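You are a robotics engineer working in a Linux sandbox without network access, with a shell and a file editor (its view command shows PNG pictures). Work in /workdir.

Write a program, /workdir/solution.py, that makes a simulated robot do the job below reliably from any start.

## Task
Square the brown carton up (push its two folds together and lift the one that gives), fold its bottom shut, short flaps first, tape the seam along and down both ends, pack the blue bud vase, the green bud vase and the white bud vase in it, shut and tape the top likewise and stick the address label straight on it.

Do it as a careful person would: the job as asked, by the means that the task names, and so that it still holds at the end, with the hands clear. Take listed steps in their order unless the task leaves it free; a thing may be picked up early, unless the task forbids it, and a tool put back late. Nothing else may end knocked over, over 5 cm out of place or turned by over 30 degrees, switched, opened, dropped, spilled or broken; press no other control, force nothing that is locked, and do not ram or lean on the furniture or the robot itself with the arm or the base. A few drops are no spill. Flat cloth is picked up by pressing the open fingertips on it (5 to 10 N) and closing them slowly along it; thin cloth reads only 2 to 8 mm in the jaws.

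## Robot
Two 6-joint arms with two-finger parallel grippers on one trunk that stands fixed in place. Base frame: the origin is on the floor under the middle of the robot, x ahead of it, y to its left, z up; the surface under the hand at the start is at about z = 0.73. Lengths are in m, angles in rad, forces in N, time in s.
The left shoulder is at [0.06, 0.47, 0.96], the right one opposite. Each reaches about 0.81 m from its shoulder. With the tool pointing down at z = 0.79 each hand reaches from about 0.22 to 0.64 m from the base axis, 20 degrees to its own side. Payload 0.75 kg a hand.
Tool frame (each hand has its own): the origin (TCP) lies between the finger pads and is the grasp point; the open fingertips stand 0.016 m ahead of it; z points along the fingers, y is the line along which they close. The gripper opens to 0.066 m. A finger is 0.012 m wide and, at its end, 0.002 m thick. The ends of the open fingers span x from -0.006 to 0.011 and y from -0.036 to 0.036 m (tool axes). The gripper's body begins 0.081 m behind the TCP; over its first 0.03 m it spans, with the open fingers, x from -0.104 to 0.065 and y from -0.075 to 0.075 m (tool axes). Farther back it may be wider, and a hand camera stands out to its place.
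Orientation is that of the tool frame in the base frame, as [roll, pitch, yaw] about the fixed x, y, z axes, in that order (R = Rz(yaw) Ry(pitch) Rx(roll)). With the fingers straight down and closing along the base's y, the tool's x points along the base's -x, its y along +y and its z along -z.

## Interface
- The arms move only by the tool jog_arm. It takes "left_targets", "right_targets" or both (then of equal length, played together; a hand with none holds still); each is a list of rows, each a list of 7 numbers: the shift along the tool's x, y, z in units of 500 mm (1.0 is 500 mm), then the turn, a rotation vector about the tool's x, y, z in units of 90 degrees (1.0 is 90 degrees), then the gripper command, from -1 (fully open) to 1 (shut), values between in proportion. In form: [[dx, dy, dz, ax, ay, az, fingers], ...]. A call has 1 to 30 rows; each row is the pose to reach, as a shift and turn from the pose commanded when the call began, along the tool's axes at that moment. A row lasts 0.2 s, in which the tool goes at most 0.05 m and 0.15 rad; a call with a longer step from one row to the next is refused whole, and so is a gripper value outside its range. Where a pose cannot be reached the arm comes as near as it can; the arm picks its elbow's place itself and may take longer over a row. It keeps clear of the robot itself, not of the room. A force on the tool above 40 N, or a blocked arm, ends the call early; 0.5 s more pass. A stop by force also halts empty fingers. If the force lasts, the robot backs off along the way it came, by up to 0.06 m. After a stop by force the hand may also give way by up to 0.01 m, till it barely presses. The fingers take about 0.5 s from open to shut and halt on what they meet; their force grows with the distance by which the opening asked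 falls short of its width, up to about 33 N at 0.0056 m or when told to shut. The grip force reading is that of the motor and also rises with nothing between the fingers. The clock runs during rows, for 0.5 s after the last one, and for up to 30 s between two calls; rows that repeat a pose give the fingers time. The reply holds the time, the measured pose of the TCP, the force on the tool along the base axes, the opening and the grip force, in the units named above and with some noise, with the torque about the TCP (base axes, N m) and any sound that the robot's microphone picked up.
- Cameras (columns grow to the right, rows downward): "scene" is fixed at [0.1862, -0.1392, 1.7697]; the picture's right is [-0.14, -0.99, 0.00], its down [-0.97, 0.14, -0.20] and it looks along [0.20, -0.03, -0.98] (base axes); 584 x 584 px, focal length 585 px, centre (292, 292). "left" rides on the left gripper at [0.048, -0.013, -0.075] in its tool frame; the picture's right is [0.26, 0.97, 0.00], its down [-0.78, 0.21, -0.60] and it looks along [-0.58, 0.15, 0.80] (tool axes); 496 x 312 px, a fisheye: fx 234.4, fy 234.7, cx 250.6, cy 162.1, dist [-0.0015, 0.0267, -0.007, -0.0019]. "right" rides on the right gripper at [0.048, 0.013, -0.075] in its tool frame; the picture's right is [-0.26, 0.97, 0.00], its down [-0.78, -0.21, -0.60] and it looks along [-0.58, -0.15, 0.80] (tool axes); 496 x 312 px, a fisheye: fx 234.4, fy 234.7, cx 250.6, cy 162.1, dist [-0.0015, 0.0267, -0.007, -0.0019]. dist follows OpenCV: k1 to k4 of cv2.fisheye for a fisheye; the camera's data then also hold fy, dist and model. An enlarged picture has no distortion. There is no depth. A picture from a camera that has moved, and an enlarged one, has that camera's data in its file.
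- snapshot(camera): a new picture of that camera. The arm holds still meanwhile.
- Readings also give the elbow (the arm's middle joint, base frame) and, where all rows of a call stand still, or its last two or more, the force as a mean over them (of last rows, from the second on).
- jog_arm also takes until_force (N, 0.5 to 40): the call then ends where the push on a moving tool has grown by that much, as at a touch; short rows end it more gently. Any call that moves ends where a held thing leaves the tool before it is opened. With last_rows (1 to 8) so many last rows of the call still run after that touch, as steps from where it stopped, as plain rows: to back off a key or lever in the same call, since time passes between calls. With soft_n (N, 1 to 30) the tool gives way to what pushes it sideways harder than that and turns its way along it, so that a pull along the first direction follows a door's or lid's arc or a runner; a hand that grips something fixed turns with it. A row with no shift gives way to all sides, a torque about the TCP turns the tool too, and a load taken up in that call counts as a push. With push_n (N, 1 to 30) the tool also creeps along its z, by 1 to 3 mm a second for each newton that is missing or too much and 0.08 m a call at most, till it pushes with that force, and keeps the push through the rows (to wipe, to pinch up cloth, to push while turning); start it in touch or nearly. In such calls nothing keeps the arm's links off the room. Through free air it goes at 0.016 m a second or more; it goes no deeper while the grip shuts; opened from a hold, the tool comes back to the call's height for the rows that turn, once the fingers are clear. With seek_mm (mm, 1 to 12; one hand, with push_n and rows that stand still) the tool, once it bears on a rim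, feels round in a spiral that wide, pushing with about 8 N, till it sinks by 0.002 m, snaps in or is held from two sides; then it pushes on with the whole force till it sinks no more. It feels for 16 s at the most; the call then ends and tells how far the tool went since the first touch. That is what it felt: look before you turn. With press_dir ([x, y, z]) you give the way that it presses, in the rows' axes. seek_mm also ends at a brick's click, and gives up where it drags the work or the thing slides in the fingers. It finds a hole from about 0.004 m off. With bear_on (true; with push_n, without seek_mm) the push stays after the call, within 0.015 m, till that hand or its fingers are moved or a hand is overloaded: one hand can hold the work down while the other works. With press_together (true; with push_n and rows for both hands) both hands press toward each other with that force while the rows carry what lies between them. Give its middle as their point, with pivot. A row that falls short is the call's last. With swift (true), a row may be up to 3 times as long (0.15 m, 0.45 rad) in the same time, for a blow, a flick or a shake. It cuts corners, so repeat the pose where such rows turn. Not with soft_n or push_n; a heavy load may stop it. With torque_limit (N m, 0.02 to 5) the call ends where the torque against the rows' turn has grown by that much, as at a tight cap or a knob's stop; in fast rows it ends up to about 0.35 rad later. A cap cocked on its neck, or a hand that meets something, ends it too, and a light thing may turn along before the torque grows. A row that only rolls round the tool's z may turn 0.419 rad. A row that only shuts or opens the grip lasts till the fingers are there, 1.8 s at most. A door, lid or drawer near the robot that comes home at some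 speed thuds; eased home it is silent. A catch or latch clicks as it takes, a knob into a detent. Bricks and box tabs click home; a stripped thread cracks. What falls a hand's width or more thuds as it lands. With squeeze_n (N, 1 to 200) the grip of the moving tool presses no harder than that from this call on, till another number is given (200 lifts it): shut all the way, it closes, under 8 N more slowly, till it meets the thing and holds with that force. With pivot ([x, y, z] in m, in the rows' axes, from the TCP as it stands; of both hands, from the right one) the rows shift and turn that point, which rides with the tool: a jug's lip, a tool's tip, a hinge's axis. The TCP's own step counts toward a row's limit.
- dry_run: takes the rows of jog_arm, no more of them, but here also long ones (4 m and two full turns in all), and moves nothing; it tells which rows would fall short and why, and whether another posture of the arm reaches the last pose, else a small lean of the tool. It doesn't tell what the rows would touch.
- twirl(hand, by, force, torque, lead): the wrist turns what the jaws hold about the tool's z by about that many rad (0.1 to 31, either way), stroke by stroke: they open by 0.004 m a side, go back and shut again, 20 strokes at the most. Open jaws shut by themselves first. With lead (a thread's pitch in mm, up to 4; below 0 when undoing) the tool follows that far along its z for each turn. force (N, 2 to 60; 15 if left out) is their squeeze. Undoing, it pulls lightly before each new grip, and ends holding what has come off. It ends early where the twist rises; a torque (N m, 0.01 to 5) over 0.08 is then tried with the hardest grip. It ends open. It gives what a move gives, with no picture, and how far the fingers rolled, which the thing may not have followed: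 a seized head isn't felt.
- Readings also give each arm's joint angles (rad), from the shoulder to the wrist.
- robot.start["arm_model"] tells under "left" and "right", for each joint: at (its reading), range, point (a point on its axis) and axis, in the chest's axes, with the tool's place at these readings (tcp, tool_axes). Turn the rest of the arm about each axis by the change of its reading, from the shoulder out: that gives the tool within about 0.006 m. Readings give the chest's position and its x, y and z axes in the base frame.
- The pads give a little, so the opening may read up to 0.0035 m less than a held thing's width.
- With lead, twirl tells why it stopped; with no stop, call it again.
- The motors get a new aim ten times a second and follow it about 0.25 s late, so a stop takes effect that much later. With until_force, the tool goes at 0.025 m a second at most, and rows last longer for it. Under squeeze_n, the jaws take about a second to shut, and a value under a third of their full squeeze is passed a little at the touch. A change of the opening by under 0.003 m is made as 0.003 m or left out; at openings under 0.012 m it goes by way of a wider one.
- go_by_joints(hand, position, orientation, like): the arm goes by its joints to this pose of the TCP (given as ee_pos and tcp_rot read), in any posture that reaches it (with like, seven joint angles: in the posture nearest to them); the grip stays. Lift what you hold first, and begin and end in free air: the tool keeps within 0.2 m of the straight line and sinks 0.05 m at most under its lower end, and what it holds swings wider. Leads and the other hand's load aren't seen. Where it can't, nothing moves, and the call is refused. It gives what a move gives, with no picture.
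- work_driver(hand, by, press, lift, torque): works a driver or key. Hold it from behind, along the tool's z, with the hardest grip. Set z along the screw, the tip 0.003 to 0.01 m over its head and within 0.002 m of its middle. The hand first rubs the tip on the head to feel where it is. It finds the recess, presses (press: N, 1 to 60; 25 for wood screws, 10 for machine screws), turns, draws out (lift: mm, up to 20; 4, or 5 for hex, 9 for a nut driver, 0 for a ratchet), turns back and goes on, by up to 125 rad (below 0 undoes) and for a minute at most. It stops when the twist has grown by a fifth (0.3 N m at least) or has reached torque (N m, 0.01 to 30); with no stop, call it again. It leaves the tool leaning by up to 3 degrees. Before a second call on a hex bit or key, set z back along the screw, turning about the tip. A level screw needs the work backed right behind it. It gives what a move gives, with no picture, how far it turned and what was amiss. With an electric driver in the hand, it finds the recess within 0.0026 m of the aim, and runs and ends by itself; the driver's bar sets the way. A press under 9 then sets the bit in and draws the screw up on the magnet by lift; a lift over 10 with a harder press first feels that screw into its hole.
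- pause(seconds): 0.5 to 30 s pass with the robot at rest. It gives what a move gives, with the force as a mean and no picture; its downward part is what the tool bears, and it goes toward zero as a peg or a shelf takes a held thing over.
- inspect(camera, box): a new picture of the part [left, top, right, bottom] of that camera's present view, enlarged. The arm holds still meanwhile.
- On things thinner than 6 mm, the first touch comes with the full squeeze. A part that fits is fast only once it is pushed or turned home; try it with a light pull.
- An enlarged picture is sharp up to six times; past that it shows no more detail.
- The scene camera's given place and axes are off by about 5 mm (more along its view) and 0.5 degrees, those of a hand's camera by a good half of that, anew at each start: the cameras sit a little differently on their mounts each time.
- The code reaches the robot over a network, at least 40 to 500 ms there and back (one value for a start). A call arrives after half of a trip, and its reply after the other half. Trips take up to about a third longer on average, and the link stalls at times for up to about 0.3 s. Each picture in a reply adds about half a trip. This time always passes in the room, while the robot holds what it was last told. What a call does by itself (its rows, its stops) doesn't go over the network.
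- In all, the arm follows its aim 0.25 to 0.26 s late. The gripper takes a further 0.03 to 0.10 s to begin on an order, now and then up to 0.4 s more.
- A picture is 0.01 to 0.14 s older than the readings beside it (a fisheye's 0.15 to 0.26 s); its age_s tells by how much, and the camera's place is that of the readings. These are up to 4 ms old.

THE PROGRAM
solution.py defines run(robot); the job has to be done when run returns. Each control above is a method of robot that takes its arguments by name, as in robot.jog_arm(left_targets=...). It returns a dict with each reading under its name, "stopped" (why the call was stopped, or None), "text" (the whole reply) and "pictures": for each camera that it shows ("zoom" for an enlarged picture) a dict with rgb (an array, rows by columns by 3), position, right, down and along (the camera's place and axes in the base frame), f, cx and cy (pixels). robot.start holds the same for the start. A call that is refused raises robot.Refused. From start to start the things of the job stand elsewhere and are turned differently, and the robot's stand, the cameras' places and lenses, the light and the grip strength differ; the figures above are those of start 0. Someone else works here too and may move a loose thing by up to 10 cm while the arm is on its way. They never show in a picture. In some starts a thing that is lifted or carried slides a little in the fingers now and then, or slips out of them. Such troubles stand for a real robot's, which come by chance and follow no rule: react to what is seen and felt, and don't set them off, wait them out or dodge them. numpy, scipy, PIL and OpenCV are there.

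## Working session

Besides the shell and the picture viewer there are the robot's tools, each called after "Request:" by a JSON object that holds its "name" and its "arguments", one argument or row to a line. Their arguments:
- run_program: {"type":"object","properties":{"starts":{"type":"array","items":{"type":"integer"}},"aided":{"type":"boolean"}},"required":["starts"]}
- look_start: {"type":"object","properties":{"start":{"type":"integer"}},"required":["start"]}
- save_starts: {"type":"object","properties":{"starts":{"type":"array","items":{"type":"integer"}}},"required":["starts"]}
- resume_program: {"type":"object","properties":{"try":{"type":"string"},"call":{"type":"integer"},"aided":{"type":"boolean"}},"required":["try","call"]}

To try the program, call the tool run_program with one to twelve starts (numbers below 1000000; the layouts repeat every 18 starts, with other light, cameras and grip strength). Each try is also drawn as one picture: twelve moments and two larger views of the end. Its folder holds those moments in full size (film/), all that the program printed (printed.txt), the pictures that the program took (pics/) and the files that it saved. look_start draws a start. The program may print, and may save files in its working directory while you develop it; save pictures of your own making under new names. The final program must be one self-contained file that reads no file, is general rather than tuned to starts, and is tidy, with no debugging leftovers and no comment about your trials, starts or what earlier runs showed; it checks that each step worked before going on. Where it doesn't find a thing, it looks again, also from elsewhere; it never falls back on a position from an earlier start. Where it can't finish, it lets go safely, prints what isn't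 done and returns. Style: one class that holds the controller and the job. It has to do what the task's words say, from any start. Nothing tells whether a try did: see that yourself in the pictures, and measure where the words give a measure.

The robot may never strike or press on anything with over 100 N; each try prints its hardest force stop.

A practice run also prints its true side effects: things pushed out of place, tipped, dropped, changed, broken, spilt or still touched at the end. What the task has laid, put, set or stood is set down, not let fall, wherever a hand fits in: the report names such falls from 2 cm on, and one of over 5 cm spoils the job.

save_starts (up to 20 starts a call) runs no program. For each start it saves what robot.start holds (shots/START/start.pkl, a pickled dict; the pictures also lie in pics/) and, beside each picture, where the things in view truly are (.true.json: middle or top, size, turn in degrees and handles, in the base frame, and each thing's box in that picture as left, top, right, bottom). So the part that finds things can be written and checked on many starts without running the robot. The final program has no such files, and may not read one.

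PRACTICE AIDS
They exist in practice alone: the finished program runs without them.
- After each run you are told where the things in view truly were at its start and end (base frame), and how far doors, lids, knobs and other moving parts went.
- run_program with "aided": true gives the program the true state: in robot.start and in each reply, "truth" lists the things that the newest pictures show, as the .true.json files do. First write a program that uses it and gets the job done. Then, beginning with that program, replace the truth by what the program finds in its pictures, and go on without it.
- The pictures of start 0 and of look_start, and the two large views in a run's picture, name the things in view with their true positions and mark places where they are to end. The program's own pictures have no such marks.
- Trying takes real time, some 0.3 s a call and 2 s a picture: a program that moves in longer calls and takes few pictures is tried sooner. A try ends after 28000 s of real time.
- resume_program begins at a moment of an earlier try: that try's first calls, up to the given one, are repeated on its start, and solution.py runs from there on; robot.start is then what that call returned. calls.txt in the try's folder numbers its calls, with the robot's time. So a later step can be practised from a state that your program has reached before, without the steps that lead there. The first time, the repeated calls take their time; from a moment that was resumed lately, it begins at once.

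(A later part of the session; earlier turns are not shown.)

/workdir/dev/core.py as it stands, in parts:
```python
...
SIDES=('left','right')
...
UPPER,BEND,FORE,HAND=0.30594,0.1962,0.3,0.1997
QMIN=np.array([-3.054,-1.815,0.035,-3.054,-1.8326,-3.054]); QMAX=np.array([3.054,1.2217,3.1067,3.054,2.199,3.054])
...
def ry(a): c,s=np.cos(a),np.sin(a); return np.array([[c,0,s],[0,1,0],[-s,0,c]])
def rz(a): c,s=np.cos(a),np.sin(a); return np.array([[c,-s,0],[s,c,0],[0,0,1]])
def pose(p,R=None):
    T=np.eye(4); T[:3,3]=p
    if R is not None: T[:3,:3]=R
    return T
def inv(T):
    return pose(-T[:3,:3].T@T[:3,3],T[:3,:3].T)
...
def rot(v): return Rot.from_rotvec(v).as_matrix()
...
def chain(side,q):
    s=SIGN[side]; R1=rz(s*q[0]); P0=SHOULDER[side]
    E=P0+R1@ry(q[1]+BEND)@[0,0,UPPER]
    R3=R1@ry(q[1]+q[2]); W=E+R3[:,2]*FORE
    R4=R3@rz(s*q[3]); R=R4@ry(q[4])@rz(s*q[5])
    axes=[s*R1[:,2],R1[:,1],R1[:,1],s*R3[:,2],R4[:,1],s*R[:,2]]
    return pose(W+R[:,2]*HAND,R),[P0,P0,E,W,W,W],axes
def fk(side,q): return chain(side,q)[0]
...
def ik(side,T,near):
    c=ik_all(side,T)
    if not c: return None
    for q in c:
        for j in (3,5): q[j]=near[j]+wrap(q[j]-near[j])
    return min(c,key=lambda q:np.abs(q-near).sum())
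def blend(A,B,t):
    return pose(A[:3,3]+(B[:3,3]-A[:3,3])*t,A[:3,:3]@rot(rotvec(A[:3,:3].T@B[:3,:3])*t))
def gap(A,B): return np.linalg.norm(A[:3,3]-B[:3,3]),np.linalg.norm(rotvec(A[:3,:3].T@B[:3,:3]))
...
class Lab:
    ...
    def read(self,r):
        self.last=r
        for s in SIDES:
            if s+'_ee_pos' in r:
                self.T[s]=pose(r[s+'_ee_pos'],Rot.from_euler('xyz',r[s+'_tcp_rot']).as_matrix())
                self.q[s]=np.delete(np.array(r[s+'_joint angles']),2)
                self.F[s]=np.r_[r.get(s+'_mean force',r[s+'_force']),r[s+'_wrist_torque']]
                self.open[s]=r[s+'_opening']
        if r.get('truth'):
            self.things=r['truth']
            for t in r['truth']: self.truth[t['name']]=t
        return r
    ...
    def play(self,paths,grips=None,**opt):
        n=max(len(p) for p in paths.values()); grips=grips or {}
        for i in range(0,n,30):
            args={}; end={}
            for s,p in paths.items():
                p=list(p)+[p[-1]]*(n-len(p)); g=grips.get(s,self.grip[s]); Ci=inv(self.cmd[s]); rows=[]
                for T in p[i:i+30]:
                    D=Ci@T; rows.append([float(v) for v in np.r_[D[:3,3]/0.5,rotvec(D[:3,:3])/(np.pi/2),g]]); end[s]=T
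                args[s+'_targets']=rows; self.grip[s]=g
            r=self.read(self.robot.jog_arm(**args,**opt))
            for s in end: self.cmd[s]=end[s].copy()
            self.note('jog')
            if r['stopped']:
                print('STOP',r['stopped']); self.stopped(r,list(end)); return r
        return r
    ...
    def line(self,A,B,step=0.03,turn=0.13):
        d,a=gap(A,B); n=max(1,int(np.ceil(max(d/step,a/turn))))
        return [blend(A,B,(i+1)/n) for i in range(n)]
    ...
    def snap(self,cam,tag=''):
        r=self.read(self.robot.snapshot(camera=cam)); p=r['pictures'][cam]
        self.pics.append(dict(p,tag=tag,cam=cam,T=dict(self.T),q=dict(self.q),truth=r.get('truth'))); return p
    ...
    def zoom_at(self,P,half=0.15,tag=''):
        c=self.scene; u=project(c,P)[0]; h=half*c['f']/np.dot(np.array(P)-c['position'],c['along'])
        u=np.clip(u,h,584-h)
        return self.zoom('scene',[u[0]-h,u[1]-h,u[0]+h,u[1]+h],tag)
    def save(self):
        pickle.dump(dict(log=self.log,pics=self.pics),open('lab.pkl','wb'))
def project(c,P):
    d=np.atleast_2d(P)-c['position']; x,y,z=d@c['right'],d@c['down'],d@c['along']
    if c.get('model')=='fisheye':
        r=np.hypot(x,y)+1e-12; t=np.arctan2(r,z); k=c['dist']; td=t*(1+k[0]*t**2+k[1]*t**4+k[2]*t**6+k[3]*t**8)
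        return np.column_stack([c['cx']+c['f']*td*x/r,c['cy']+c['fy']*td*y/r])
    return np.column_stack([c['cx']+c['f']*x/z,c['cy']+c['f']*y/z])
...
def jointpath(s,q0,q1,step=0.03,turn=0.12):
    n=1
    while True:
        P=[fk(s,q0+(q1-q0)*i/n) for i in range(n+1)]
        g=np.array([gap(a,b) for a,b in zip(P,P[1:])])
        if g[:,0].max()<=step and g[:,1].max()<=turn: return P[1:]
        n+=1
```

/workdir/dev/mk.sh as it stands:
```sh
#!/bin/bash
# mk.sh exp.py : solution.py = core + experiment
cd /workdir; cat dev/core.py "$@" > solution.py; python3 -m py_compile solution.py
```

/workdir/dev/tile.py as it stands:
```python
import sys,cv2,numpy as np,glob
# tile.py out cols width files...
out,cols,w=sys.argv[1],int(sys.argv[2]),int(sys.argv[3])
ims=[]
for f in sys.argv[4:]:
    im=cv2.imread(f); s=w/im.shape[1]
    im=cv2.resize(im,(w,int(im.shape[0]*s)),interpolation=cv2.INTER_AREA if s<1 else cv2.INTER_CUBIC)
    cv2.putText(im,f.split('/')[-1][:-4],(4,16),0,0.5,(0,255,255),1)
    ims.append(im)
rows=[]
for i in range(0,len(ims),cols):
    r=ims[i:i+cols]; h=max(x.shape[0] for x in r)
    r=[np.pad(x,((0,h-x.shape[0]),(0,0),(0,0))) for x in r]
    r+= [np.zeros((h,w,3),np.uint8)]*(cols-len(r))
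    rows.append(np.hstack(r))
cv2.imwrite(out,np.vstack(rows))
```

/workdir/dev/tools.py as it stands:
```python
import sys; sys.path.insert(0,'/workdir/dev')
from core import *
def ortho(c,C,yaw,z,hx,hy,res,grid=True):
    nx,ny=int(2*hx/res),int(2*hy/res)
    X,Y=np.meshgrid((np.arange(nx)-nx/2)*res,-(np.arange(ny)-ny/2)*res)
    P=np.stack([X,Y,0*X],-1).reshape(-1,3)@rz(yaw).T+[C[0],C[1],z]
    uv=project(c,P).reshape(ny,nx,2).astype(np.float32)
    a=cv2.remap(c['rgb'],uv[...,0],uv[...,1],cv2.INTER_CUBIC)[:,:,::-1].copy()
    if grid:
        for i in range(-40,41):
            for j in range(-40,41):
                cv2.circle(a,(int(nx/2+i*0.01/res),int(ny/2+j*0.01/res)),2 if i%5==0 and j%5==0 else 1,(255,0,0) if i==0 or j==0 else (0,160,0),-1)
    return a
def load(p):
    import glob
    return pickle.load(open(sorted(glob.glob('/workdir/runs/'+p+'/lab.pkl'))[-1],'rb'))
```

View /workdir/view/a.png

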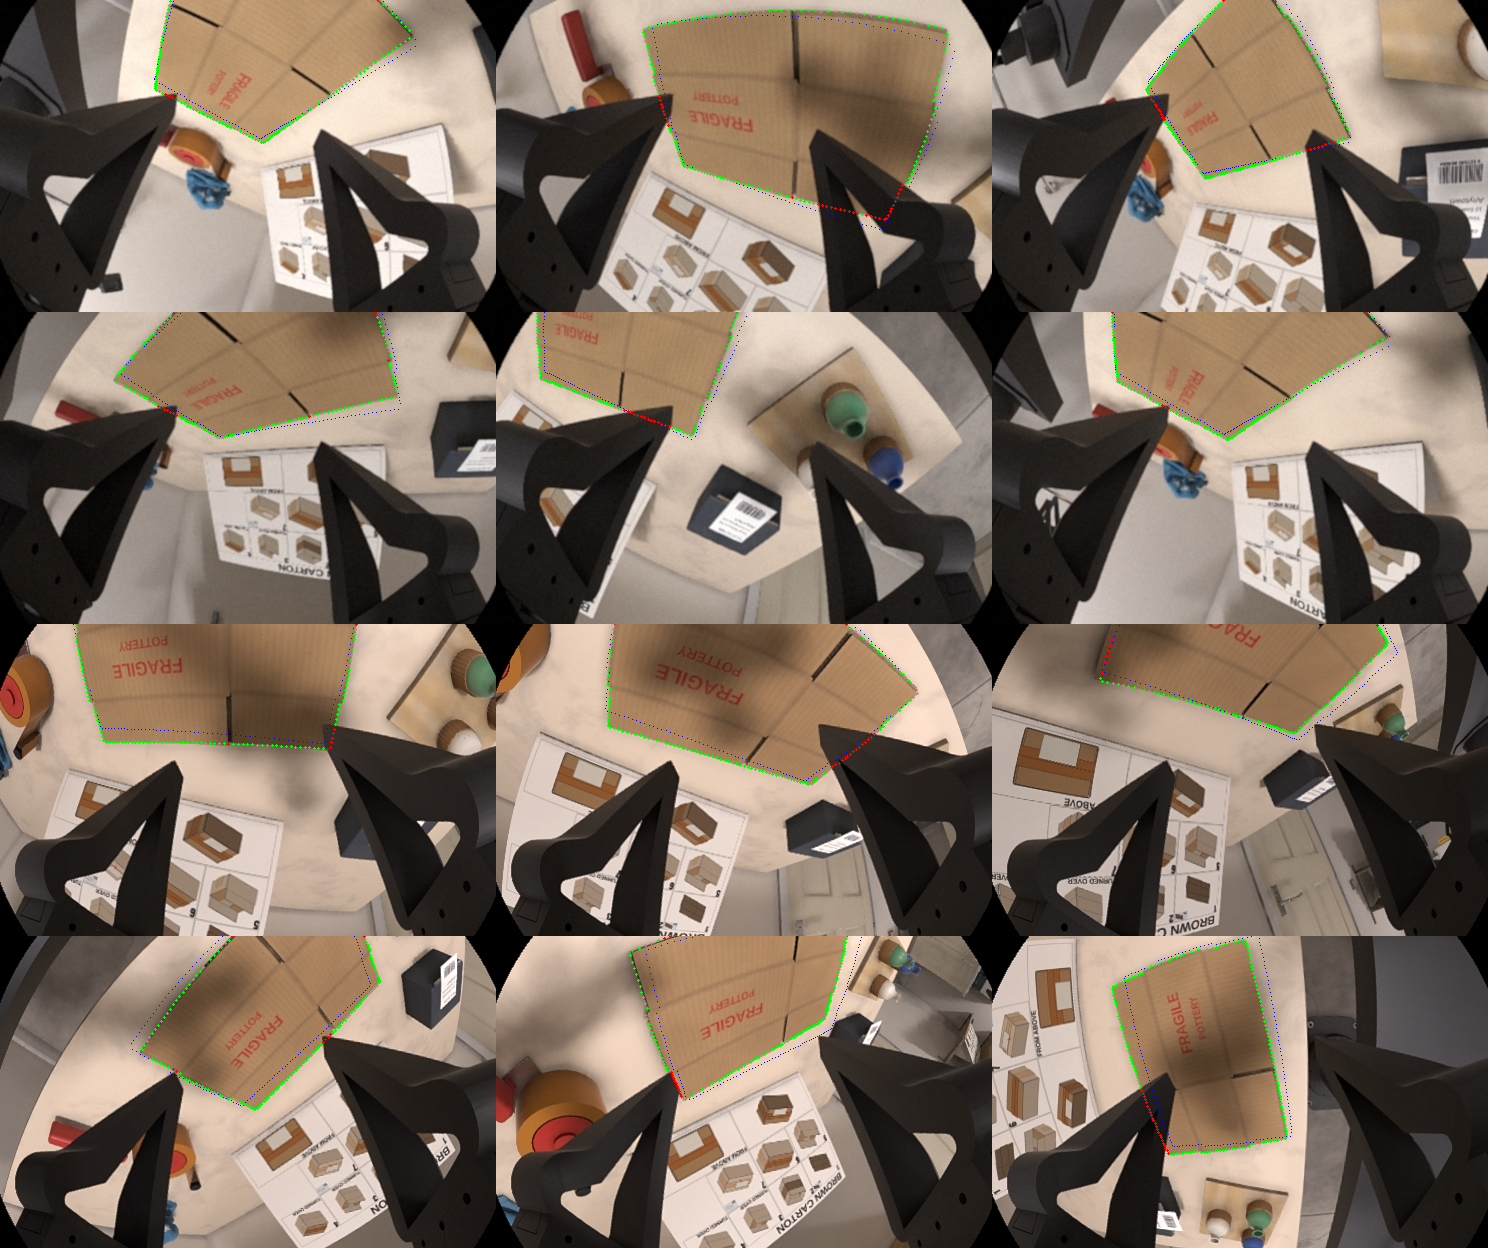

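```bash
cd /workdir; cat > dev/an4.py <<'E'
from tools import *
from scipy.optimize import least_squares
out=pickle.load(open('dev/an3.pkl','rb'))
def grav(s,q):
    T,P,A=chain(s,q); g=np.array([0,0,-9.81])
    ms=[((P[1]+P[2])/2,0.8,1),((P[2]+P[4])/2,0.8,2),(P[4]+T[:3,2]*0.1-T[:3,0]*0.01,0.8,5)]
    return np.array([sum(np.dot(A[j],np.cross(c-P[j],m*g)) for c,m,k in ms if k>=j) for j in range(6)])
for run in out:
    D=load(run); pics=D['pics'][2:]
    for s in SIDES:
        idx=[i for i,p in enumerate(pics) if p['cam']==s]
        def cam(i,x,mode):
            p=pics[i]; q=p['q'][s]; T0=fk(s,q)
            dq=x[:6].copy()
            if 'g' in mode: dq+=grav(s,q)*x[12:18]*0.01
            T=fk(s,q+dq)
            if 'w' in mode: T=pose(T[:3,3]+x[18:21],rot(x[21:24])@T[:3,:3])
            M=T@pose(x[6:9],rot(x[9:12]))@inv(T0)
            R=M[:3,:3]
            return dict(p,position=R@p['position']+M[:3,3],right=R@p['right'],down=R@p['down'],along=R@p['along'])
        for mode in ('','g','gw'):
            def f(x):
                r=[]
                for i in idx:
                    P,t,n=out[run][i][6]; r.append(((project(cam(i,x,mode),P)-t)*n).sum(1)[::3])
                return np.r_[np.concatenate(r),x[:6]/0.1,x[6:9]/0.003,x[9:12]/0.006,x[12:18]/3,x[18:21]/0.02,x[21:24]/0.1]
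            r=least_squares(f,np.zeros(24),loss='soft_l1',x_scale=0.01); x=r.x
            print(run,s,mode,'rms %.2f'%np.sqrt(np.mean(r.fun[:-24]**2)),'dq',np.round(np.degrees(x[:6]),1),'cam',np.round(x[6:9]*1000,1),np.round(np.degrees(x[9:12]),1),'g',np.round(x[12:18],1) if 'g' in mode else '',*((np.round(x[18:21]*1000,1),np.round(np.degrees(x[21:24]),1)) if 'w' in mode else ()))
E
python3 dev/an4.py
```

```text
006_start8 left  rms 0.84 dq [ 0.   0.7 -0.8 -0.9  1.3 -2.4] cam [-3.3 -1.1 -2. ] [-0.2  0.1  0. ] g 
006_start8 left g rms 0.82 dq [ 0.   1.3 -1.1 -0.9  1.3 -2.4] cam [-2.9 -1.1 -3.4] [-0.2  0.   0. ] g [-0.  -0.1 -0.  -0.7  0.   1.1]
006_start8 left gw rms 0.70 dq [ 0.1  0.3  0.1 -0.7  0.9 -2. ] cam [ 0.4 -0.6  1.4] [-0.  -0.7  0. ] g [ 0.   0.1 -0.1  1.   0.8 -3.9] [ 4.7 -3.3  9.1] [ 0.6  0.1 -0.5]
006_start8 right  rms 0.80 dq [-1.2 -0.6  0.2  2.2  1.7 -0.1] cam [ 1.  -0.5  4.9] [-0.2 -0.4 -0. ] g 
006_start8 right g rms 0.78 dq [-1.3 -0.2  0.1  2.2  1.8 -0.1] cam [ 1.7 -0.3  4.6] [-0.2 -0.5 -0. ] g [-0.  -0.1 -0.1  0.   0.   0.7]
006_start8 right gw rms 0.73 dq [-1.2 -1.8  0.7  2.2  2.  -0.2] cam [1.8 0.1 1.2] [-0.  -0.5 -0. ] g [-0.   0.1  0.  -0.  -0.4 -2.9] [ 4.6  0.9 -6.5] [0.3 0.4 0. ]
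006_start26 left  rms 0.83 dq [ 0.   0.4 -0.5 -0.8  1.2 -2.4] cam [-2.8  1.4 -3.1] [-0.1  0.4  0. ] g 
006_start26 left g rms 0.80 dq [ 0.   1.  -0.5 -0.9  1.2 -2.5] cam [-2.5  1.5 -4.9] [-0.1  0.4  0. ] g [-0.  -0.  -0.2 -1.   0.2  1.3]
006_start26 left gw rms 0.62 dq [-0.2 -0.1  0.9 -0.4  0.6 -1.8] cam [1.4 2.  1. ] [ 0.  -0.5  0. ] g [ 0.   0.1 -0.1  1.1  1.1 -1.2] [ 3.  -5.5 11.5] [ 0.6 -0.4 -1.1]
006_start26 right  rms 0.79 dq [-1.3 -0.7  0.3  2.2  1.7  0.4] cam [-0.1  0.5  5.2] [-0.1 -0.1  0. ] g 
006_start26 right g rms 0.75 dq [-1.3 -0.   0.   2.2  1.8  0.3] cam [0.7 0.4 4.1] [-0.2 -0.2  0. ] g [ 0.  -0.1 -0.1 -0.3 -0.1  1.9]
006_start26 right gw rms 0.67 dq [-1.  -1.9  0.9  2.2  1.9  0.4] cam [0.7 1.1 0.6] [ 0.  -0.1  0. ] g [-0.   0.1 -0.  -0.3 -0.6 -1.1] [ 5.8 -0.7 -7.7] [0.3 0.2 0. ]
```

```bash
cd /workdir; cat > dev/an5.py <<'E'
from tools import *
def feats(s,q):
    T,P,A=chain(s,q); g=np.array([0,0,-1.0])
    tq=lambda j,c: np.dot(A[j],np.cross(c,g))
    return [[tq(j,v) for v in (P[2]-P[1],P[4]-P[2],T[:3,2]*0.2,T[:3,0]*0.2)] for j in range(6)]
for run in ('006_start8','006_start26','005_start12'):
  D=load(run)
  for s in SIDES:
    if run[2]=='5' and s=='left': continue
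    X=[];E=[];S=[];prev=None;W=[]
    for l in D['log'][2:]:
        r=l['r']; q=np.delete(r[s+'_joint angles'],2); qc=ik(s,l['cmd'][s],q)
        if prev is not None and np.abs(q-prev).max()>0.05:
            X.append(feats(s,q)); E.append(qc-q); S.append(np.sign(q-prev)*(np.abs(q-prev)>0.03))
        prev=q
    X,E,S=map(np.array,(X,E,S))
    for j in range(6):
        m=S[:,j]!=0; cols={0:[],1:[0,1,2],2:[1,2],3:[2],4:[2],5:[3]}[j]
        A=np.column_stack([S[m,j]]+[X[m,j,c] for c in cols]); k=np.linalg.lstsq(A,E[m,j],rcond=None)[0]
        print(run,s,j,m.sum(),k,'res %.4f'%(E[m,j]-A@k).std(),'mean %.4f'%(E[m,j]-A@k).mean())
E
python3 dev/an5.py
```

```text
006_start8 left 0 21 [0.0026] res 0.0016 mean -0.0000
006_start8 left 1 19 [ 0.0237 -0.0898 -0.0257 -0.0013] res 0.0028 mean 0.0000
006_start8 left 2 21 [ 0.0081 -0.0164 -0.0102] res 0.0052 mean -0.0000
006_start8 left 3 20 [ 0.0029 -0.0808] res 0.0039 mean 0.0003
006_start8 left 4 20 [ 0.0049 -0.0212] res 0.0037 mean 0.0001
006_start8 left 5 21 [0.0041 0.0047] res 0.0039 mean 0.0006
006_start8 right 0 21 [0.0029] res 0.0021 mean -0.0003
006_start8 right 1 21 [ 0.0186 -0.0647 -0.0337 -0.0478] res 0.0039 mean -0.0000
006_start8 right 2 22 [ 0.0107 -0.0194 -0.0252] res 0.0060 mean -0.0000
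006_start8 right 3 23 [ 0.0044 -0.0378] res 0.0040 mean 0.0002
006_start8 right 4 23 [ 0.0053 -0.0444] res 0.0041 mean -0.0003
006_start8 right 5 23 [0.0028 0.0113] res 0.0060 mean 0.0013
006_start26 left 0 21 [0.0027] res 0.0011 mean 0.0004
006_start26 left 1 20 [ 0.0223 -0.0713 -0.0316 -0.0282] res 0.0031 mean -0.0000
006_start26 left 2 21 [ 0.0074 -0.0192 -0.0161] res 0.0068 mean 0.0000
006_start26 left 3 20 [ 0.0044 -0.0202] res 0.0040 mean -0.0016
006_start26 left 4 20 [ 0.0041 -0.0061] res 0.0054 mean 0.0003
006_start26 left 5 21 [ 0.004  -0.0289] res 0.0036 mean 0.0011
006_start26 right 0 21 [0.0031] res 0.0026 mean -0.0010
006_start26 right 1 20 [ 0.0176 -0.0625 -0.0392 -0.0494] res 0.0022 mean -0.0000
006_start26 right 2 22 [ 0.0093 -0.0218  0.0199] res 0.0032 mean -0.0001
006_start26 right 3 23 [ 0.0034 -0.0765] res 0.0039 mean 0.0016
006_start26 right 4 21 [ 0.0061 -0.0737] res 0.0030 mean -0.0010
006_start26 right 5 23 [0.0045 0.0324] res 0.0048 mean 0.0003
005_start12 right 0 40 [0.0025] res 0.0024 mean -0.0002
005_start12 right 1 42 [ 0.0165 -0.0396 -0.04   -0.0424] res 0.0091 mean 0.0002
005_start12 right 2 46 [ 0.0091 -0.0219  0.0123] res 0.0059 mean -0.0000
005_start12 right 3 42 [ 0.003  -0.0615] res 0.0039 mean 0.0001
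005_start12 right 4 47 [ 0.0038 -0.0224] res 0.0042 mean -0.0014
005_start12 right 5 47 [0.0043 0.0187] res 0.0042 mean 0.0008
```

```bash
cd /workdir
cat >> dev/core.py <<'E'
FRICTION=np.array([0.0025,0.018,0.008,0.0035,0.004,0.0035])
def sag(s,q):
    T,P,A=chain(s,q); g=np.array([0,0,-1.0])
    tq=lambda j,c: np.dot(A[j],np.cross(c,g))
    u,f,h=P[2]-P[1],P[4]-P[2],T[:3,2]*HAND
    return np.array([0,tq(1,-0.068*u-0.034*f-0.035*h),tq(2,-0.02*f-0.008*h),tq(3,-0.055*h),tq(4,-0.04*h),0])
def tool(heading,pitch,roll=0.0):
    """tool pointing toward heading, pitched below the horizontal; roll 0 = camera underneath"""
    return rz(heading)@ry(np.pi/2+pitch)@rz(roll)
D2R=np.pi/180
class Lab2(Lab):
    def __init__(self,robot,off=None,state=None):
        super().__init__(robot)
        self.off=off or {s:np.zeros(6) for s in SIDES}
        self.aim={s:self.q[s].copy() for s in SIDES}; self.dir={s:np.zeros(6) for s in SIDES}
        self.cmd={s:fk(s,self.q[s]+sag(s,self.q[s])) for s in SIDES}
        self.scene=robot.start['pictures'].get('scene'); self.calls=0
        if state: self.__dict__.update(pickle.load(open(state,'rb')))
    def mark(self,name):
        self.read(self.robot.pause(seconds=0.5))
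        pickle.dump({k:getattr(self,k) for k in('off','aim','dir','cmd','grip','scene','truth')+tuple(getattr(self,'keep',()))},open(name+'.pkl','wb')); print('MARK',name,self.last['time'])
    def at(self,s): return fk(s,self.q[s]+self.off[s])
    def goal(self,s): return fk(s,self.aim[s]+self.off[s])
    def joints(self,s,path):
        out=[]; q=self.aim[s]+self.off[s]
        for T in path:
            n=ik(s,T,q)
            if n is None or (n-self.off[s]<QMIN).any() or (n-self.off[s]>QMAX).any(): raise RuntimeError(f'{s} cannot reach {T[:3,3]} {n}')
            q=n; out.append(q-self.off[s])
        return out
    def drive(self,qs,grips=None,**opt):
        n=max(len(p) for p in qs.values()); P={}
        for s,p in qs.items():
            P[s]=[]
            for q in list(p)+[p[-1]]*(n-len(p)):
                self.dir[s]=np.clip(self.dir[s]+(q-self.aim[s])/0.003,-1,1); self.aim[s]=q
                P[s].append(fk(s,q+sag(s,q)+FRICTION*self.dir[s]))
        rows={s:[] for s in P}
        for i in range(n):
            prev={s:P[s][i-1] if i else self.cmd[s] for s in P}
            g=np.array([gap(prev[s],P[s][i]) for s in P]).max(0); k=int(max(g[0]/0.048,g[1]/0.145))+1
            for s in P: rows[s]+=[blend(prev[s],P[s][i],(j+1)/k) for j in range(k)]
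        r=self.play(rows,grips,**opt)
        extra=[l for l in r['text'].split('\n') if not l.startswith(('left_','right_','time','chest','left joints','right joints'))]
        if extra: print('   >>',extra)
        return r
    def stopped(self,r,sides):
        for s in sides:
            self.aim[s]=self.q[s].copy(); self.dir[s]*=0; self.cmd[s]=fk(s,self.q[s]+sag(s,self.q[s]))
    def go(self,step=0.03,turn=0.11,grips=None,opt={},**goals):
        qs={}
        for s,G in goals.items():
            G=G if isinstance(G,list) else [G]; p=[]; A=self.goal(s)
            for B in G: p+=self.line(A,B,step,turn); A=B
            qs[s]=self.joints(s,p)
        return self.drive(qs,grips,**opt)
    def swing(self,grips=None,**goals):
        qs={}
        for s,T in goals.items():
            q=ik(s,T,np.array([0.5,0,1.5,0,1.2,0]))-self.off[s]; n=len(jointpath(s,self.aim[s],q,0.04,0.13)); qs[s]=[self.aim[s]+(q-self.aim[s])*(i+1)/n for i in range(n)]
        return self.drive(qs,grips)
    def err(self,s,tag=''):
        print(f'  {tag} {s} at',np.round(self.at(s)[:3,3],4),'err mm',np.round((self.at(s)[:3,3]-self.goal(s)[:3,3])*1000,1),'F',np.round(self.F[s][:3]),'open',self.open[s])
    def show(self,tag='',cam='scene',at=None,half=0.2):
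        self.zoom_at(at,half,tag) if at is not None else self.snap(cam,tag)
        o=[]
        for t in sorted(self.things,key=lambda t:t['name']):
            n=t['name']
            if 'now' in t: o.append(''.join(w[0] for w in n.split()[2:])+'=%.0f'%t['now'])
            elif n in('brown carton','red tape gun') or 'tape' in n: o.append(f"{n} {t.get('centre')} yaw {t.get('yaw')} tilt {t.get('tilt')};")
        print(f"[{self.last['time']}] {tag}:",' '.join(o))
OFF8={'left':np.radians([0,0.7,-0.8,-0.9,1.3,-2.4]),'right':np.radians([-1.2,-0.6,0.2,2.2,1.7,-0.1])}
E
cat > dev/e3.py <<'E'
def run(robot):
    L=Lab2(robot,OFF8)
    try: go(L)
    finally: L.save()
def go(L):
    a=-81.8*D2R; O=np.array([0.401,-0.127,0.73]); R=rz(a)
    W=lambda u,v,w: O+R@[u,v,w]
    def tip(P,Rt,y=0): return pose(P-Rt@[0.002,y,0.016],Rt)
    RL=tool(a+0.45,60*D2R); RR=tool(a+np.pi,50*D2R,0)
    L.swing(left=tip(W(-0.125,0,0.15),RL),right=tip(W(0.25,0,0.15),RR),grips={'left':1,'right':1})
    L.err('left'); L.err('right')
    for h in (0.02,0.012,0.008,0.004,0.0):
        L.go(left=tip(W(-0.115,0,h),RL),right=tip(W(0.245,0,h+0.002),RR),step=0.02); L.err('left',h); L.err('right',h)
    L.show('down',at=W(0.06,0,0.03),half=0.25)
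    L.go(left=tip(W(-0.101,0,0.002),RL),right=tip(W(0.222,0,0.004),RR),step=0.004); L.err('left'); L.err('right')
    L.show('touch',at=W(0.06,0,0.03),half=0.25); L.snap('left'); L.snap('right')
    L.mark('touch')
    th=0
    for t in (15,30,60,90):
        path=[tip(W(0.1+0.122*np.cos(x*D2R),0,0.002+0.122*np.sin(x*D2R)),RR) for x in np.linspace(th,t,6)[1:]]; th=t
        L.go(right=path,step=0.01); L.err('left'); L.err('right'); L.show(f'arc{t}',at=W(0.06,0,0.03),half=0.25)
    L.snap('left'); L.snap('right')
    L.mark('square')
    L.go(right=tip(W(0.22,0,0.14),RR),step=0.01); L.show('released',at=W(0.06,0,0.03),half=0.25)
    L.read(L.robot.pause(seconds=10)); L.show('later',at=W(0.06,0,0.03),half=0.25)
E
dev/mk.sh dev/e3.py
```

```text
(no output)
```

Request:
{"name": "run_program", "arguments": {
  "starts": [8],
  "aided": true
}}

```text
start 8: the program crashed; ended at 10 s after 7 calls; force stops 1, the hardest at 40 N; side effects: parcel gun is still touched; picture: runs/007_start8/film.png
truly, at the start (base frame, m): brown carton middle [0.401, -0.127, 0.732], turned -82.0 degrees; bud vase middle [0.348, 0.215, 0.777], turned 75.0 degrees; brown carton inside top [0.359, -0.133, 0.798], turned -82.0 degrees; bud vase middle [0.331, 0.12, 0.777], turned 75.0 degrees; bud vase middle [0.42, 0.15, 0.777], turned 75.0 degrees; address label middle [0.538, 0.106, 0.805], turned -89.0 degrees; brown carton left wall middle [0.396, -0.092, 0.738], turned to 2.0 degrees (shut 90.0, open 0.0); brown carton front bottom flap middle [0.321, -0.138, 0.732], turned to 0.0 degrees (shut 90.0, open 0.0); brown carton left bottom flap middle [0.319, -0.103, 0.738], turned to 0.0 degrees (shut 90.0, open 0.0); brown carton back wall middle [0.42,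 -0.255, 0.74], turned to 178.0 degrees (shut 90.0, open 0.0); brown carton back bottom flap middle [0.339, -0.267, 0.74], turned to 0.0 degrees (shut 90.0, open 0.0); brown carton left top flap middle [0.473, -0.081, 0.738], turned to 0.0 degrees (shut 90.0, open 0.0); brown carton front top flap middle [0.482, -0.115, 0.732], turned to 0.0 degrees (shut 90.0, open 0.0); vase board middle [0.377, 0.157, 0.736], turned -105.0 degrees; brown carton back top flap middle [0.5, -0.244, 0.74], turned to 0.0 degrees (shut 90.0, open 0.0); label feeder middle [0.57, 0.106, 0.767], turned -89.0 degrees
truly, at the end (base frame, m): brown carton middle [0.401, -0.127, 0.732], turned -82.0 degrees; bud vase middle [0.348, 0.215, 0.777], turned 75.0 degrees; brown carton inside top [0.359, -0.133, 0.798], turned -82.0 degrees; bud vase middle [0.331, 0.12, 0.777], turned 75.0 degrees; bud vase middle [0.42, 0.15, 0.777], turned 75.0 degrees; address label middle [0.538, 0.106, 0.805], turned -89.0 degrees; brown carton left wall middle [0.396, -0.092, 0.738], turned to 2.0 degrees (shut 90.0, open 0.0); brown carton left bottom flap middle [0.319, -0.103, 0.738], turned to 0.0 degrees (shut 90.0, open 0.0); brown carton left top flap middle [0.473, -0.081, 0.738], turned to 0.0 degrees (shut 90.0, open 0.0); brown carton back wall middle [0.42, -0.255, 0.74], turned to 178.0 degrees (shut 90.0, open 0.0); red tape gun middle [0.43, -0.505, 0.762], turned 7.0 degrees; brown carton right bottom flap middle [0.348, -0.301, 0.734], turned to -0.0 degrees (shut 90.0, open 0.0); brown carton back top flap middle [0.5, -0.244, 0.74], turned to 0.0 degrees (shut 90.0, open 0.0); brown carton front bottom flap middle [0.321, -0.138, 0.732], turned to 0.0 degrees (shut 90.0, open 0.0);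 brown carton front top flap middle [0.482, -0.115, 0.732], turned to 0.0 degrees (shut 90.0, open 0.0); brown carton back bottom flap middle [0.339, -0.267, 0.74], turned to 0.0 degrees (shut 90.0, open 0.0)
truly, parts that move: brown carton left wall turns from 90 (shut) to 0 (open) degrees: 2 at the start, 2 to 2 on the way, 2 at the end; brown carton front bottom flap turns from 90 (shut) to 0 (open) degrees: 0 at the start, 0 to 0 on the way, 0 at the end; brown carton left bottom flap turns from 90 (shut) to 0 (open) degrees: 0 at the start, 0 to 0 on the way, 0 at the end; brown carton back wall turns from 90 (shut) to 0 (open) degrees: 178 at the start, 178 to 178 on the way, 178 at the end; brown carton back bottom flap turns from 90 (shut) to 0 (open) degrees: 0 at the start, 0 to 0 on the way, 0 at the end; brown carton left top flap turns from 90 (shut) to 0 (open) degrees: 0 at the start, 0 to 0 on the way, 0 at the end; brown carton front top flap turns from 90 (shut) to 0 (open) degrees: 0 at the start, 0 to 0 on the way, 0 at the end; brown carton back top flap turns from 90 (shut) to 0 (open) degrees: 0 at the start, 0 to 0 on the way, 0 at the end
   left at [0.3795 0.0033 0.8956] err mm [-0.2  1.4  0.7] F [ 2. -1.  5.] open 0.0
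   right at [ 0.4369 -0.3835  0.8908] err mm [-1.  -0.4 -2.7] F [ 4. -1.  5.] open 0.0
  0.02 left at [ 0.381  -0.0076  0.766 ] err mm [-0.1  0.4  1.1] F [-7. 11.  5.] open 0.0
  0.02 right at [ 0.4367 -0.3775  0.7677] err mm [-0.5  0.6  2.1] F [-14.  -0.  14.] open 0.0
  0.012 left at [ 0.3803 -0.0087  0.7578] err mm [-0.8 -0.7  0.9] F [-7. 11.  6.] open 0.0
  0.012 right at [ 0.4411 -0.3755  0.7651] err mm [3.9 2.6 7.5] F [-13.   1.  22.] open 0.0
  0.008 left at [ 0.38   -0.0083  0.7527] err mm [-1.1 -0.3 -0.1] F [-8. 11.  5.] open 0.0
  0.008 right at [ 0.4425 -0.376   0.7654] err mm [ 5.3  2.2 11.8] F [-17.   1.  29.] open 0.0
  0.004 left at [ 0.3807 -0.0093  0.7503] err mm [-0.4 -1.3  1.4] F [-7. 10.  8.] open 0.0
  0.004 right at [ 0.4444 -0.3758  0.7653] err mm [ 7.2  2.3 15.8] F [-20.   2.  34.] open 0.0
STOP stopped in row 1 (right hand): the force on the tool passed its limit at 40 N (the readings are from after the stop); the commanded pose is now the measured one
   >> ['stops so far: 1, the hardest at 40 N', 'stopped in row 1 (right hand): the force on the tool passed its limit at 40 N (the readings are from after the stop); the commanded pose is now the measured one']
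  0.0 left at [ 0.3804 -0.0089  0.747 ] err mm [0. 0. 0.] F [-2.  1. -1.] open 0.0
  0.0 right at [ 0.4457 -0.375   0.7661] err mm [0. 0. 0.] F [0. 1. 4.] open 0.0
Traceback (most recent call last):
  File "solution.py", line 228, in run
    try: go(L)
         ~~^^^
  File "solution.py", line 239, in go
    L.show('down',at=W(0.06,0,0.03),half=0.25)
    ~~~~~~^^^^^^^^^^^^^^^^^^^^^^^^^^^^^^^^^^^^
  File "solution.py", line 224, in show
    print(f"[{self.last['time']}] {tag}:",' '.join(o))
              ~~~~~~~~~^^^^^^^^
KeyError: 'time'
```

```bash
cd /workdir; cat > dev/last.sh <<'E'
#!/bin/bash
# last.sh cols width [pattern] : tile the newest run's pictures into view/a.png
cd /workdir; d=${RUN:-$(ls -d runs/* | tail -1)}; echo $d
python3 dev/tile.py view/a.png $1 $2 $(ls $d/pics/*${3}*.png | grep -v /000_ | sed -n "${4:-1,\$}p")
E
chmod +x dev/last.sh; dev/last.sh 4 440; cat runs/007*/printed.txt
```

```text
runs/007_start8
   left at [0.3795 0.0033 0.8956] err mm [-0.2  1.4  0.7] F [ 2. -1.  5.] open 0.0
   right at [ 0.4369 -0.3835  0.8908] err mm [-1.  -0.4 -2.7] F [ 4. -1.  5.] open 0.0
  0.02 left at [ 0.381  -0.0076  0.766 ] err mm [-0.1  0.4  1.1] F [-7. 11.  5.] open 0.0
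  0.02 right at [ 0.4367 -0.3775  0.7677] err mm [-0.5  0.6  2.1] F [-14.  -0.  14.] open 0.0
  0.012 left at [ 0.3803 -0.0087  0.7578] err mm [-0.8 -0.7  0.9] F [-7. 11.  6.] open 0.0
  0.012 right at [ 0.4411 -0.3755  0.7651] err mm [3.9 2.6 7.5] F [-13.   1.  22.] open 0.0
  0.008 left at [ 0.38   -0.0083  0.7527] err mm [-1.1 -0.3 -0.1] F [-8. 11.  5.] open 0.0
  0.008 right at [ 0.4425 -0.376   0.7654] err mm [ 5.3  2.2 11.8] F [-17.   1.  29.] open 0.0
  0.004 left at [ 0.3807 -0.0093  0.7503] err mm [-0.4 -1.3  1.4] F [-7. 10.  8.] open 0.0
  0.004 right at [ 0.4444 -0.3758  0.7653] err mm [ 7.2  2.3 15.8] F [-20.   2.  34.] open 0.0
STOP stopped in row 1 (right hand): the force on the tool passed its limit at 40 N (the readings are from after the stop); the commanded pose is now the measured one
   >> ['stops so far: 1, the hardest at 40 N', 'stopped in row 1 (right hand): the force on the tool passed its limit at 40 N (the readings are from after the stop); the commanded pose is now the measured one']
  0.0 left at [ 0.3804 -0.0089  0.747 ] err mm [0. 0. 0.] F [-2.  1. -1.] open 0.0
  0.0 right at [ 0.4457 -0.375   0.7661] err mm [0. 0. 0.] F [0. 1. 4.] open 0.0
Traceback (most recent call last):
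  File "solution.py", line 228, in run
    try: go(L)
         ~~^^^
  File "solution.py", line 239, in go
    L.show('down',at=W(0.06,0,0.03),half=0.25)
    ~~~~~~^^^^^^^^^^^^^^^^^^^^^^^^^^^^^^^^^^^^
  File "solution.py", line 224, in show
    print(f"[{self.last['time']}] {tag}:",' '.join(o))
              ~~~~~~~~~^^^^^^^^
KeyError: 'time'
```

View /workdir/view/a.png

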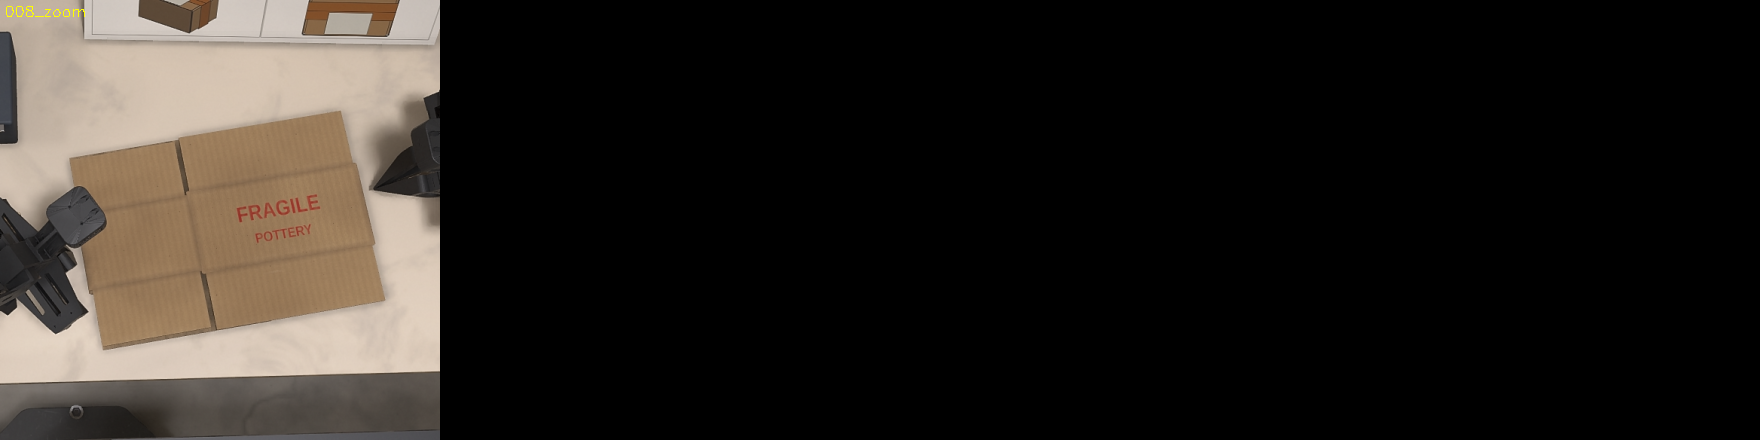

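```bash
cd /workdir; python3 - <<'E'
s=open('dev/core.py').read()
s=s.replace("self.dir[s]*=0; self.cmd[s]=fk(s,self.q[s]+sag(s,self.q[s]))","self.dir[s]*=0; self.cmd[s]=self.T[s].copy()")
s=s.replace("        self.last=r\n","        self.last=r; self.time=r.get('time',getattr(self,'time',0))\n")
s=s.replace("""f"[{self.last['time']}] {tag}:\"""","""f"[{self.time}] {tag}:\"""")
s=s.replace("print('STOP',r['stopped']); ","")
open('dev/core.py','w').write(s)
s=open('dev/e3.py').read()
s=s.replace("tool(a+np.pi,50*D2R,0)","tool(a+np.pi,72*D2R,0)").replace("(0.02,0.012,0.008,0.004,0.0)","(0.01,0.004,0.0,-0.004)")
open('dev/e3.py','w').write(s)
E
dev/mk.sh dev/e3.py
```

```text
(no output)
```

Request:
{"name": "run_program", "arguments": {
  "starts": [8],
  "aided": true
}}

```text
start 8: the program ran to its end; ended at 33 s after 26 calls; force stops 1, the hardest at 40 N; side effects: none; picture: runs/008_start8/film.png
truly, at the start (base frame, m): brown carton middle [0.401, -0.127, 0.732], turned -82.0 degrees; bud vase middle [0.348, 0.215, 0.777], turned 75.0 degrees; brown carton inside top [0.359, -0.133, 0.798], turned -82.0 degrees; bud vase middle [0.331, 0.12, 0.777], turned 75.0 degrees; bud vase middle [0.42, 0.15, 0.777], turned 75.0 degrees; address label middle [0.538, 0.106, 0.805], turned -89.0 degrees; brown carton left wall middle [0.396, -0.092, 0.738], turned to 2.0 degrees (shut 90.0, open 0.0); brown carton front bottom flap middle [0.321, -0.138, 0.732], turned to 0.0 degrees (shut 90.0, open 0.0); brown carton left bottom flap middle [0.319, -0.103, 0.738], turned to 0.0 degrees (shut 90.0, open 0.0); brown carton back wall middle [0.42, -0.255, 0.74], turned to 178.0 degrees (shut 90.0, open 0.0); brown carton back bottom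 flap middle [0.339, -0.267, 0.74], turned to 0.0 degrees (shut 90.0, open 0.0); brown carton left top flap middle [0.473, -0.081, 0.738], turned to 0.0 degrees (shut 90.0, open 0.0); brown carton front top flap middle [0.482, -0.115, 0.732], turned to 0.0 degrees (shut 90.0, open 0.0); vase board middle [0.377, 0.157, 0.736], turned -105.0 degrees; brown carton back top flap middle [0.5, -0.244, 0.74], turned to 0.0 degrees (shut 90.0, open 0.0); label feeder middle [0.57, 0.106, 0.767], turned -89.0 degrees
truly, at the end (base frame, m): brown carton middle [0.405, -0.122, 0.732], turned -80.0 degrees; bud vase middle [0.348, 0.215, 0.777], turned 75.0 degrees; brown carton inside top [0.364, -0.13, 0.799], turned -80.0 degrees; bud vase middle [0.42, 0.15, 0.777], turned 75.0 degrees; address label middle [0.538, 0.106, 0.805], turned -89.0 degrees; brown carton left wall middle [0.399, -0.088, 0.738], turned to 2.0 degrees (shut 90.0, open 0.0); brown carton left top flap middle [0.475, -0.074, 0.738], turned to 0.0 degrees (shut 90.0, open 0.0); brown carton left bottom flap middle [0.323, -0.101, 0.738], turned to 0.0 degrees (shut 90.0, open 0.0); brown carton front top flap middle [0.485, -0.108, 0.732], turned to -0.0 degrees (shut 90.0, open 0.0); brown carton front bottom flap middle [0.325, -0.137, 0.732], turned to -0.0 degrees (shut 90.0, open 0.0); brown carton right wall middle [0.435, -0.285, 0.734], turned to 2.0 degrees (shut 90.0, open 0.0); vase board middle [0.377, 0.157, 0.736], turned -105.0 degrees; brown carton back wall middle [0.428, -0.25, 0.74], turned to 178.0 degrees (shut 90.0, open 0.0); brown carton right bottom flap middle [0.359, -0.298, 0.734], turned to 0.0 degrees (shut 90.0, open 0.0); brown carton right top flap middle [0.511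, -0.271, 0.734], turned to 0.0 degrees (shut 90.0, open 0.0); brown carton back bottom flap middle [0.348, -0.264, 0.74], turned to 0.2 degrees (shut 90.0, open 0.0)
truly, parts that move: brown carton left wall turns from 90 (shut) to 0 (open) degrees: 2 at the start, 2 to 2 on the way, 2 at the end; brown carton front bottom flap turns from 90 (shut) to 0 (open) degrees: 0 at the start, 0 to 0 on the way, -0 at the end; brown carton left bottom flap turns from 90 (shut) to 0 (open) degrees: 0 at the start, 0 to 0 on the way, 0 at the end; brown carton back wall turns from 90 (shut) to 0 (open) degrees: 178 at the start, 178 to 178 on the way, 178 at the end; brown carton back bottom flap turns from 90 (shut) to 0 (open) degrees: 0 at the start, 0 to 0.2 on the way, 0.2 at the end; brown carton left top flap turns from 90 (shut) to 0 (open) degrees: 0 at the start, 0 to 0 on the way, 0 at the end; brown carton front top flap turns from 90 (shut) to 0 (open) degrees: 0 at the start, 0 to 0 on the way, -0 at the end; brown carton back top flap turns from 90 (shut) to 0 (open) degrees: 0 at the start, 0 to 0 on the way, 0 at the end
1.6  0.8  3.1] F [-9. -2. 16.] open 0.0
  -0.004 left at [ 0.3813 -0.01    0.7462] err mm [ 0.2 -2.1  5.4] F [-10.  14.  12.] open 0.0
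  -0.004 right at [ 0.4351 -0.3722  0.7502] err mm [-1.3  0.3  6.4] F [-20.  -5.  26.] open 0.0
[8.3] down: brown carton [0.401, -0.127, 0.732] yaw -82.0 tilt 0; bbf=0 btf=0 bw=178 fbf=0 ftf=0 lbf=0 ltf=0 lw=2 red tape gun [0.424, -0.506, 0.759] yaw 9.0 tilt 0;
   left at [ 0.3844 -0.0185  0.7458] err mm [ 1.3  3.3 -1. ] F [-8. 17.  7.] open 0.0
   right at [ 0.4373 -0.3606  0.7512] err mm [  4.2 -10.9   1.4] F [14. -8. -4.] open 0.0
[10.4] touch: brown carton [0.401, -0.126, 0.732] yaw -82.0 tilt 0; bbf=0 btf=0 bw=178 fbf=0 ftf=0 lbf=0 ltf=0 lw=2 red tape gun [0.424, -0.506, 0.759] yaw 9.0 tilt 0;
MARK touch 11.8
   left at [ 0.3868 -0.0168  0.7459] err mm [ 3.7  5.1 -1. ] F [-6. 16.  7.] open 0.0
   right at [ 0.4332 -0.3592  0.7754] err mm [  0.7 -13.6  -4. ] F [  8. -10.  -8.] open 0.0
[13.4] arc15: brown carton [0.4, -0.125, 0.739] yaw -82.0 tilt 4; btf=0 bw=178 fbf=0 ftf=0 lbf=0 ltf=0 lw=2 rbf=-0 rtf=-0 rw=2
   left at [ 0.3895 -0.0154  0.7463] err mm [ 6.4  6.4 -0.5] F [-5. 17.  8.] open 0.0
   right at [ 0.4355 -0.3529  0.8063] err mm [  4.7 -19.3  -2.6] F [  0. -17.  -7.] open 0.0
[15.1] arc30: brown carton [0.4, -0.123, 0.749] yaw -82.0 tilt 10; bbf=0 btf=0 bw=178 ftf=0 lbf=0 ltf=0 lw=2 rbf=-0 rtf=-0 rw=2
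   left at [ 0.3948 -0.0112  0.746 ] err mm [11.7 10.6 -0.8] F [-4. 19. 12.] open 0.0
   right at [ 0.4435 -0.3352  0.8548] err mm [ 19.1 -45.8   1.3] F [  4. -34.  -1.] open 0.0
[17.8] arc60: brown carton [0.403, -0.116, 0.764] yaw -80.0 tilt 19; bbf=0 btf=0 bw=178 ftf=0 lbf=0 ltf=0 lw=2 rbf=-0 rtf=-0 rw=2
   >> ['stops so far: 1, the hardest at 40 N', 'stopped in row 5 (right hand): the force on the tool passed its limit at 40 N (the readings are from after the stop); the commanded pose is now the measured one']
   left at [ 0.3969 -0.0097  0.746 ] err mm [13.8 12.2 -0.8] F [ 4. -4. -0.] open 0.0
   right at [ 0.4477 -0.332   0.8641] err mm [0. 0. 0.] F [ 2. -1.  2.] open 0.0
[19.3] arc90: brown carton [0.405, -0.115, 0.767] yaw -79.0 tilt 20; bbf=0 btf=0 bw=178 ftf=0 lbf=0 ltf=0 lw=2 rbf=-0 rtf=-0 rw=2
MARK square 20.7
   >> ['stops so far: 1, the hardest at 40 N']
[22.1] released: brown carton [0.405, -0.122, 0.732] yaw -80.0 tilt 0; bw=178 fbf=-0 ftf=-0 lbf=0 ltf=0 lw=2 rbf=0 rtf=0 rw=2
[32.8] later: brown carton [0.405, -0.122, 0.732] yaw -80.0 tilt 0; bw=178 fbf=-0 ftf=-0 lbf=0 ltf=0 lw=2 rbf=0 rtf=0 rw=2
```

```bash
cd /workdir; dev/last.sh 4 440
```

```text
runs/008_start8
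```

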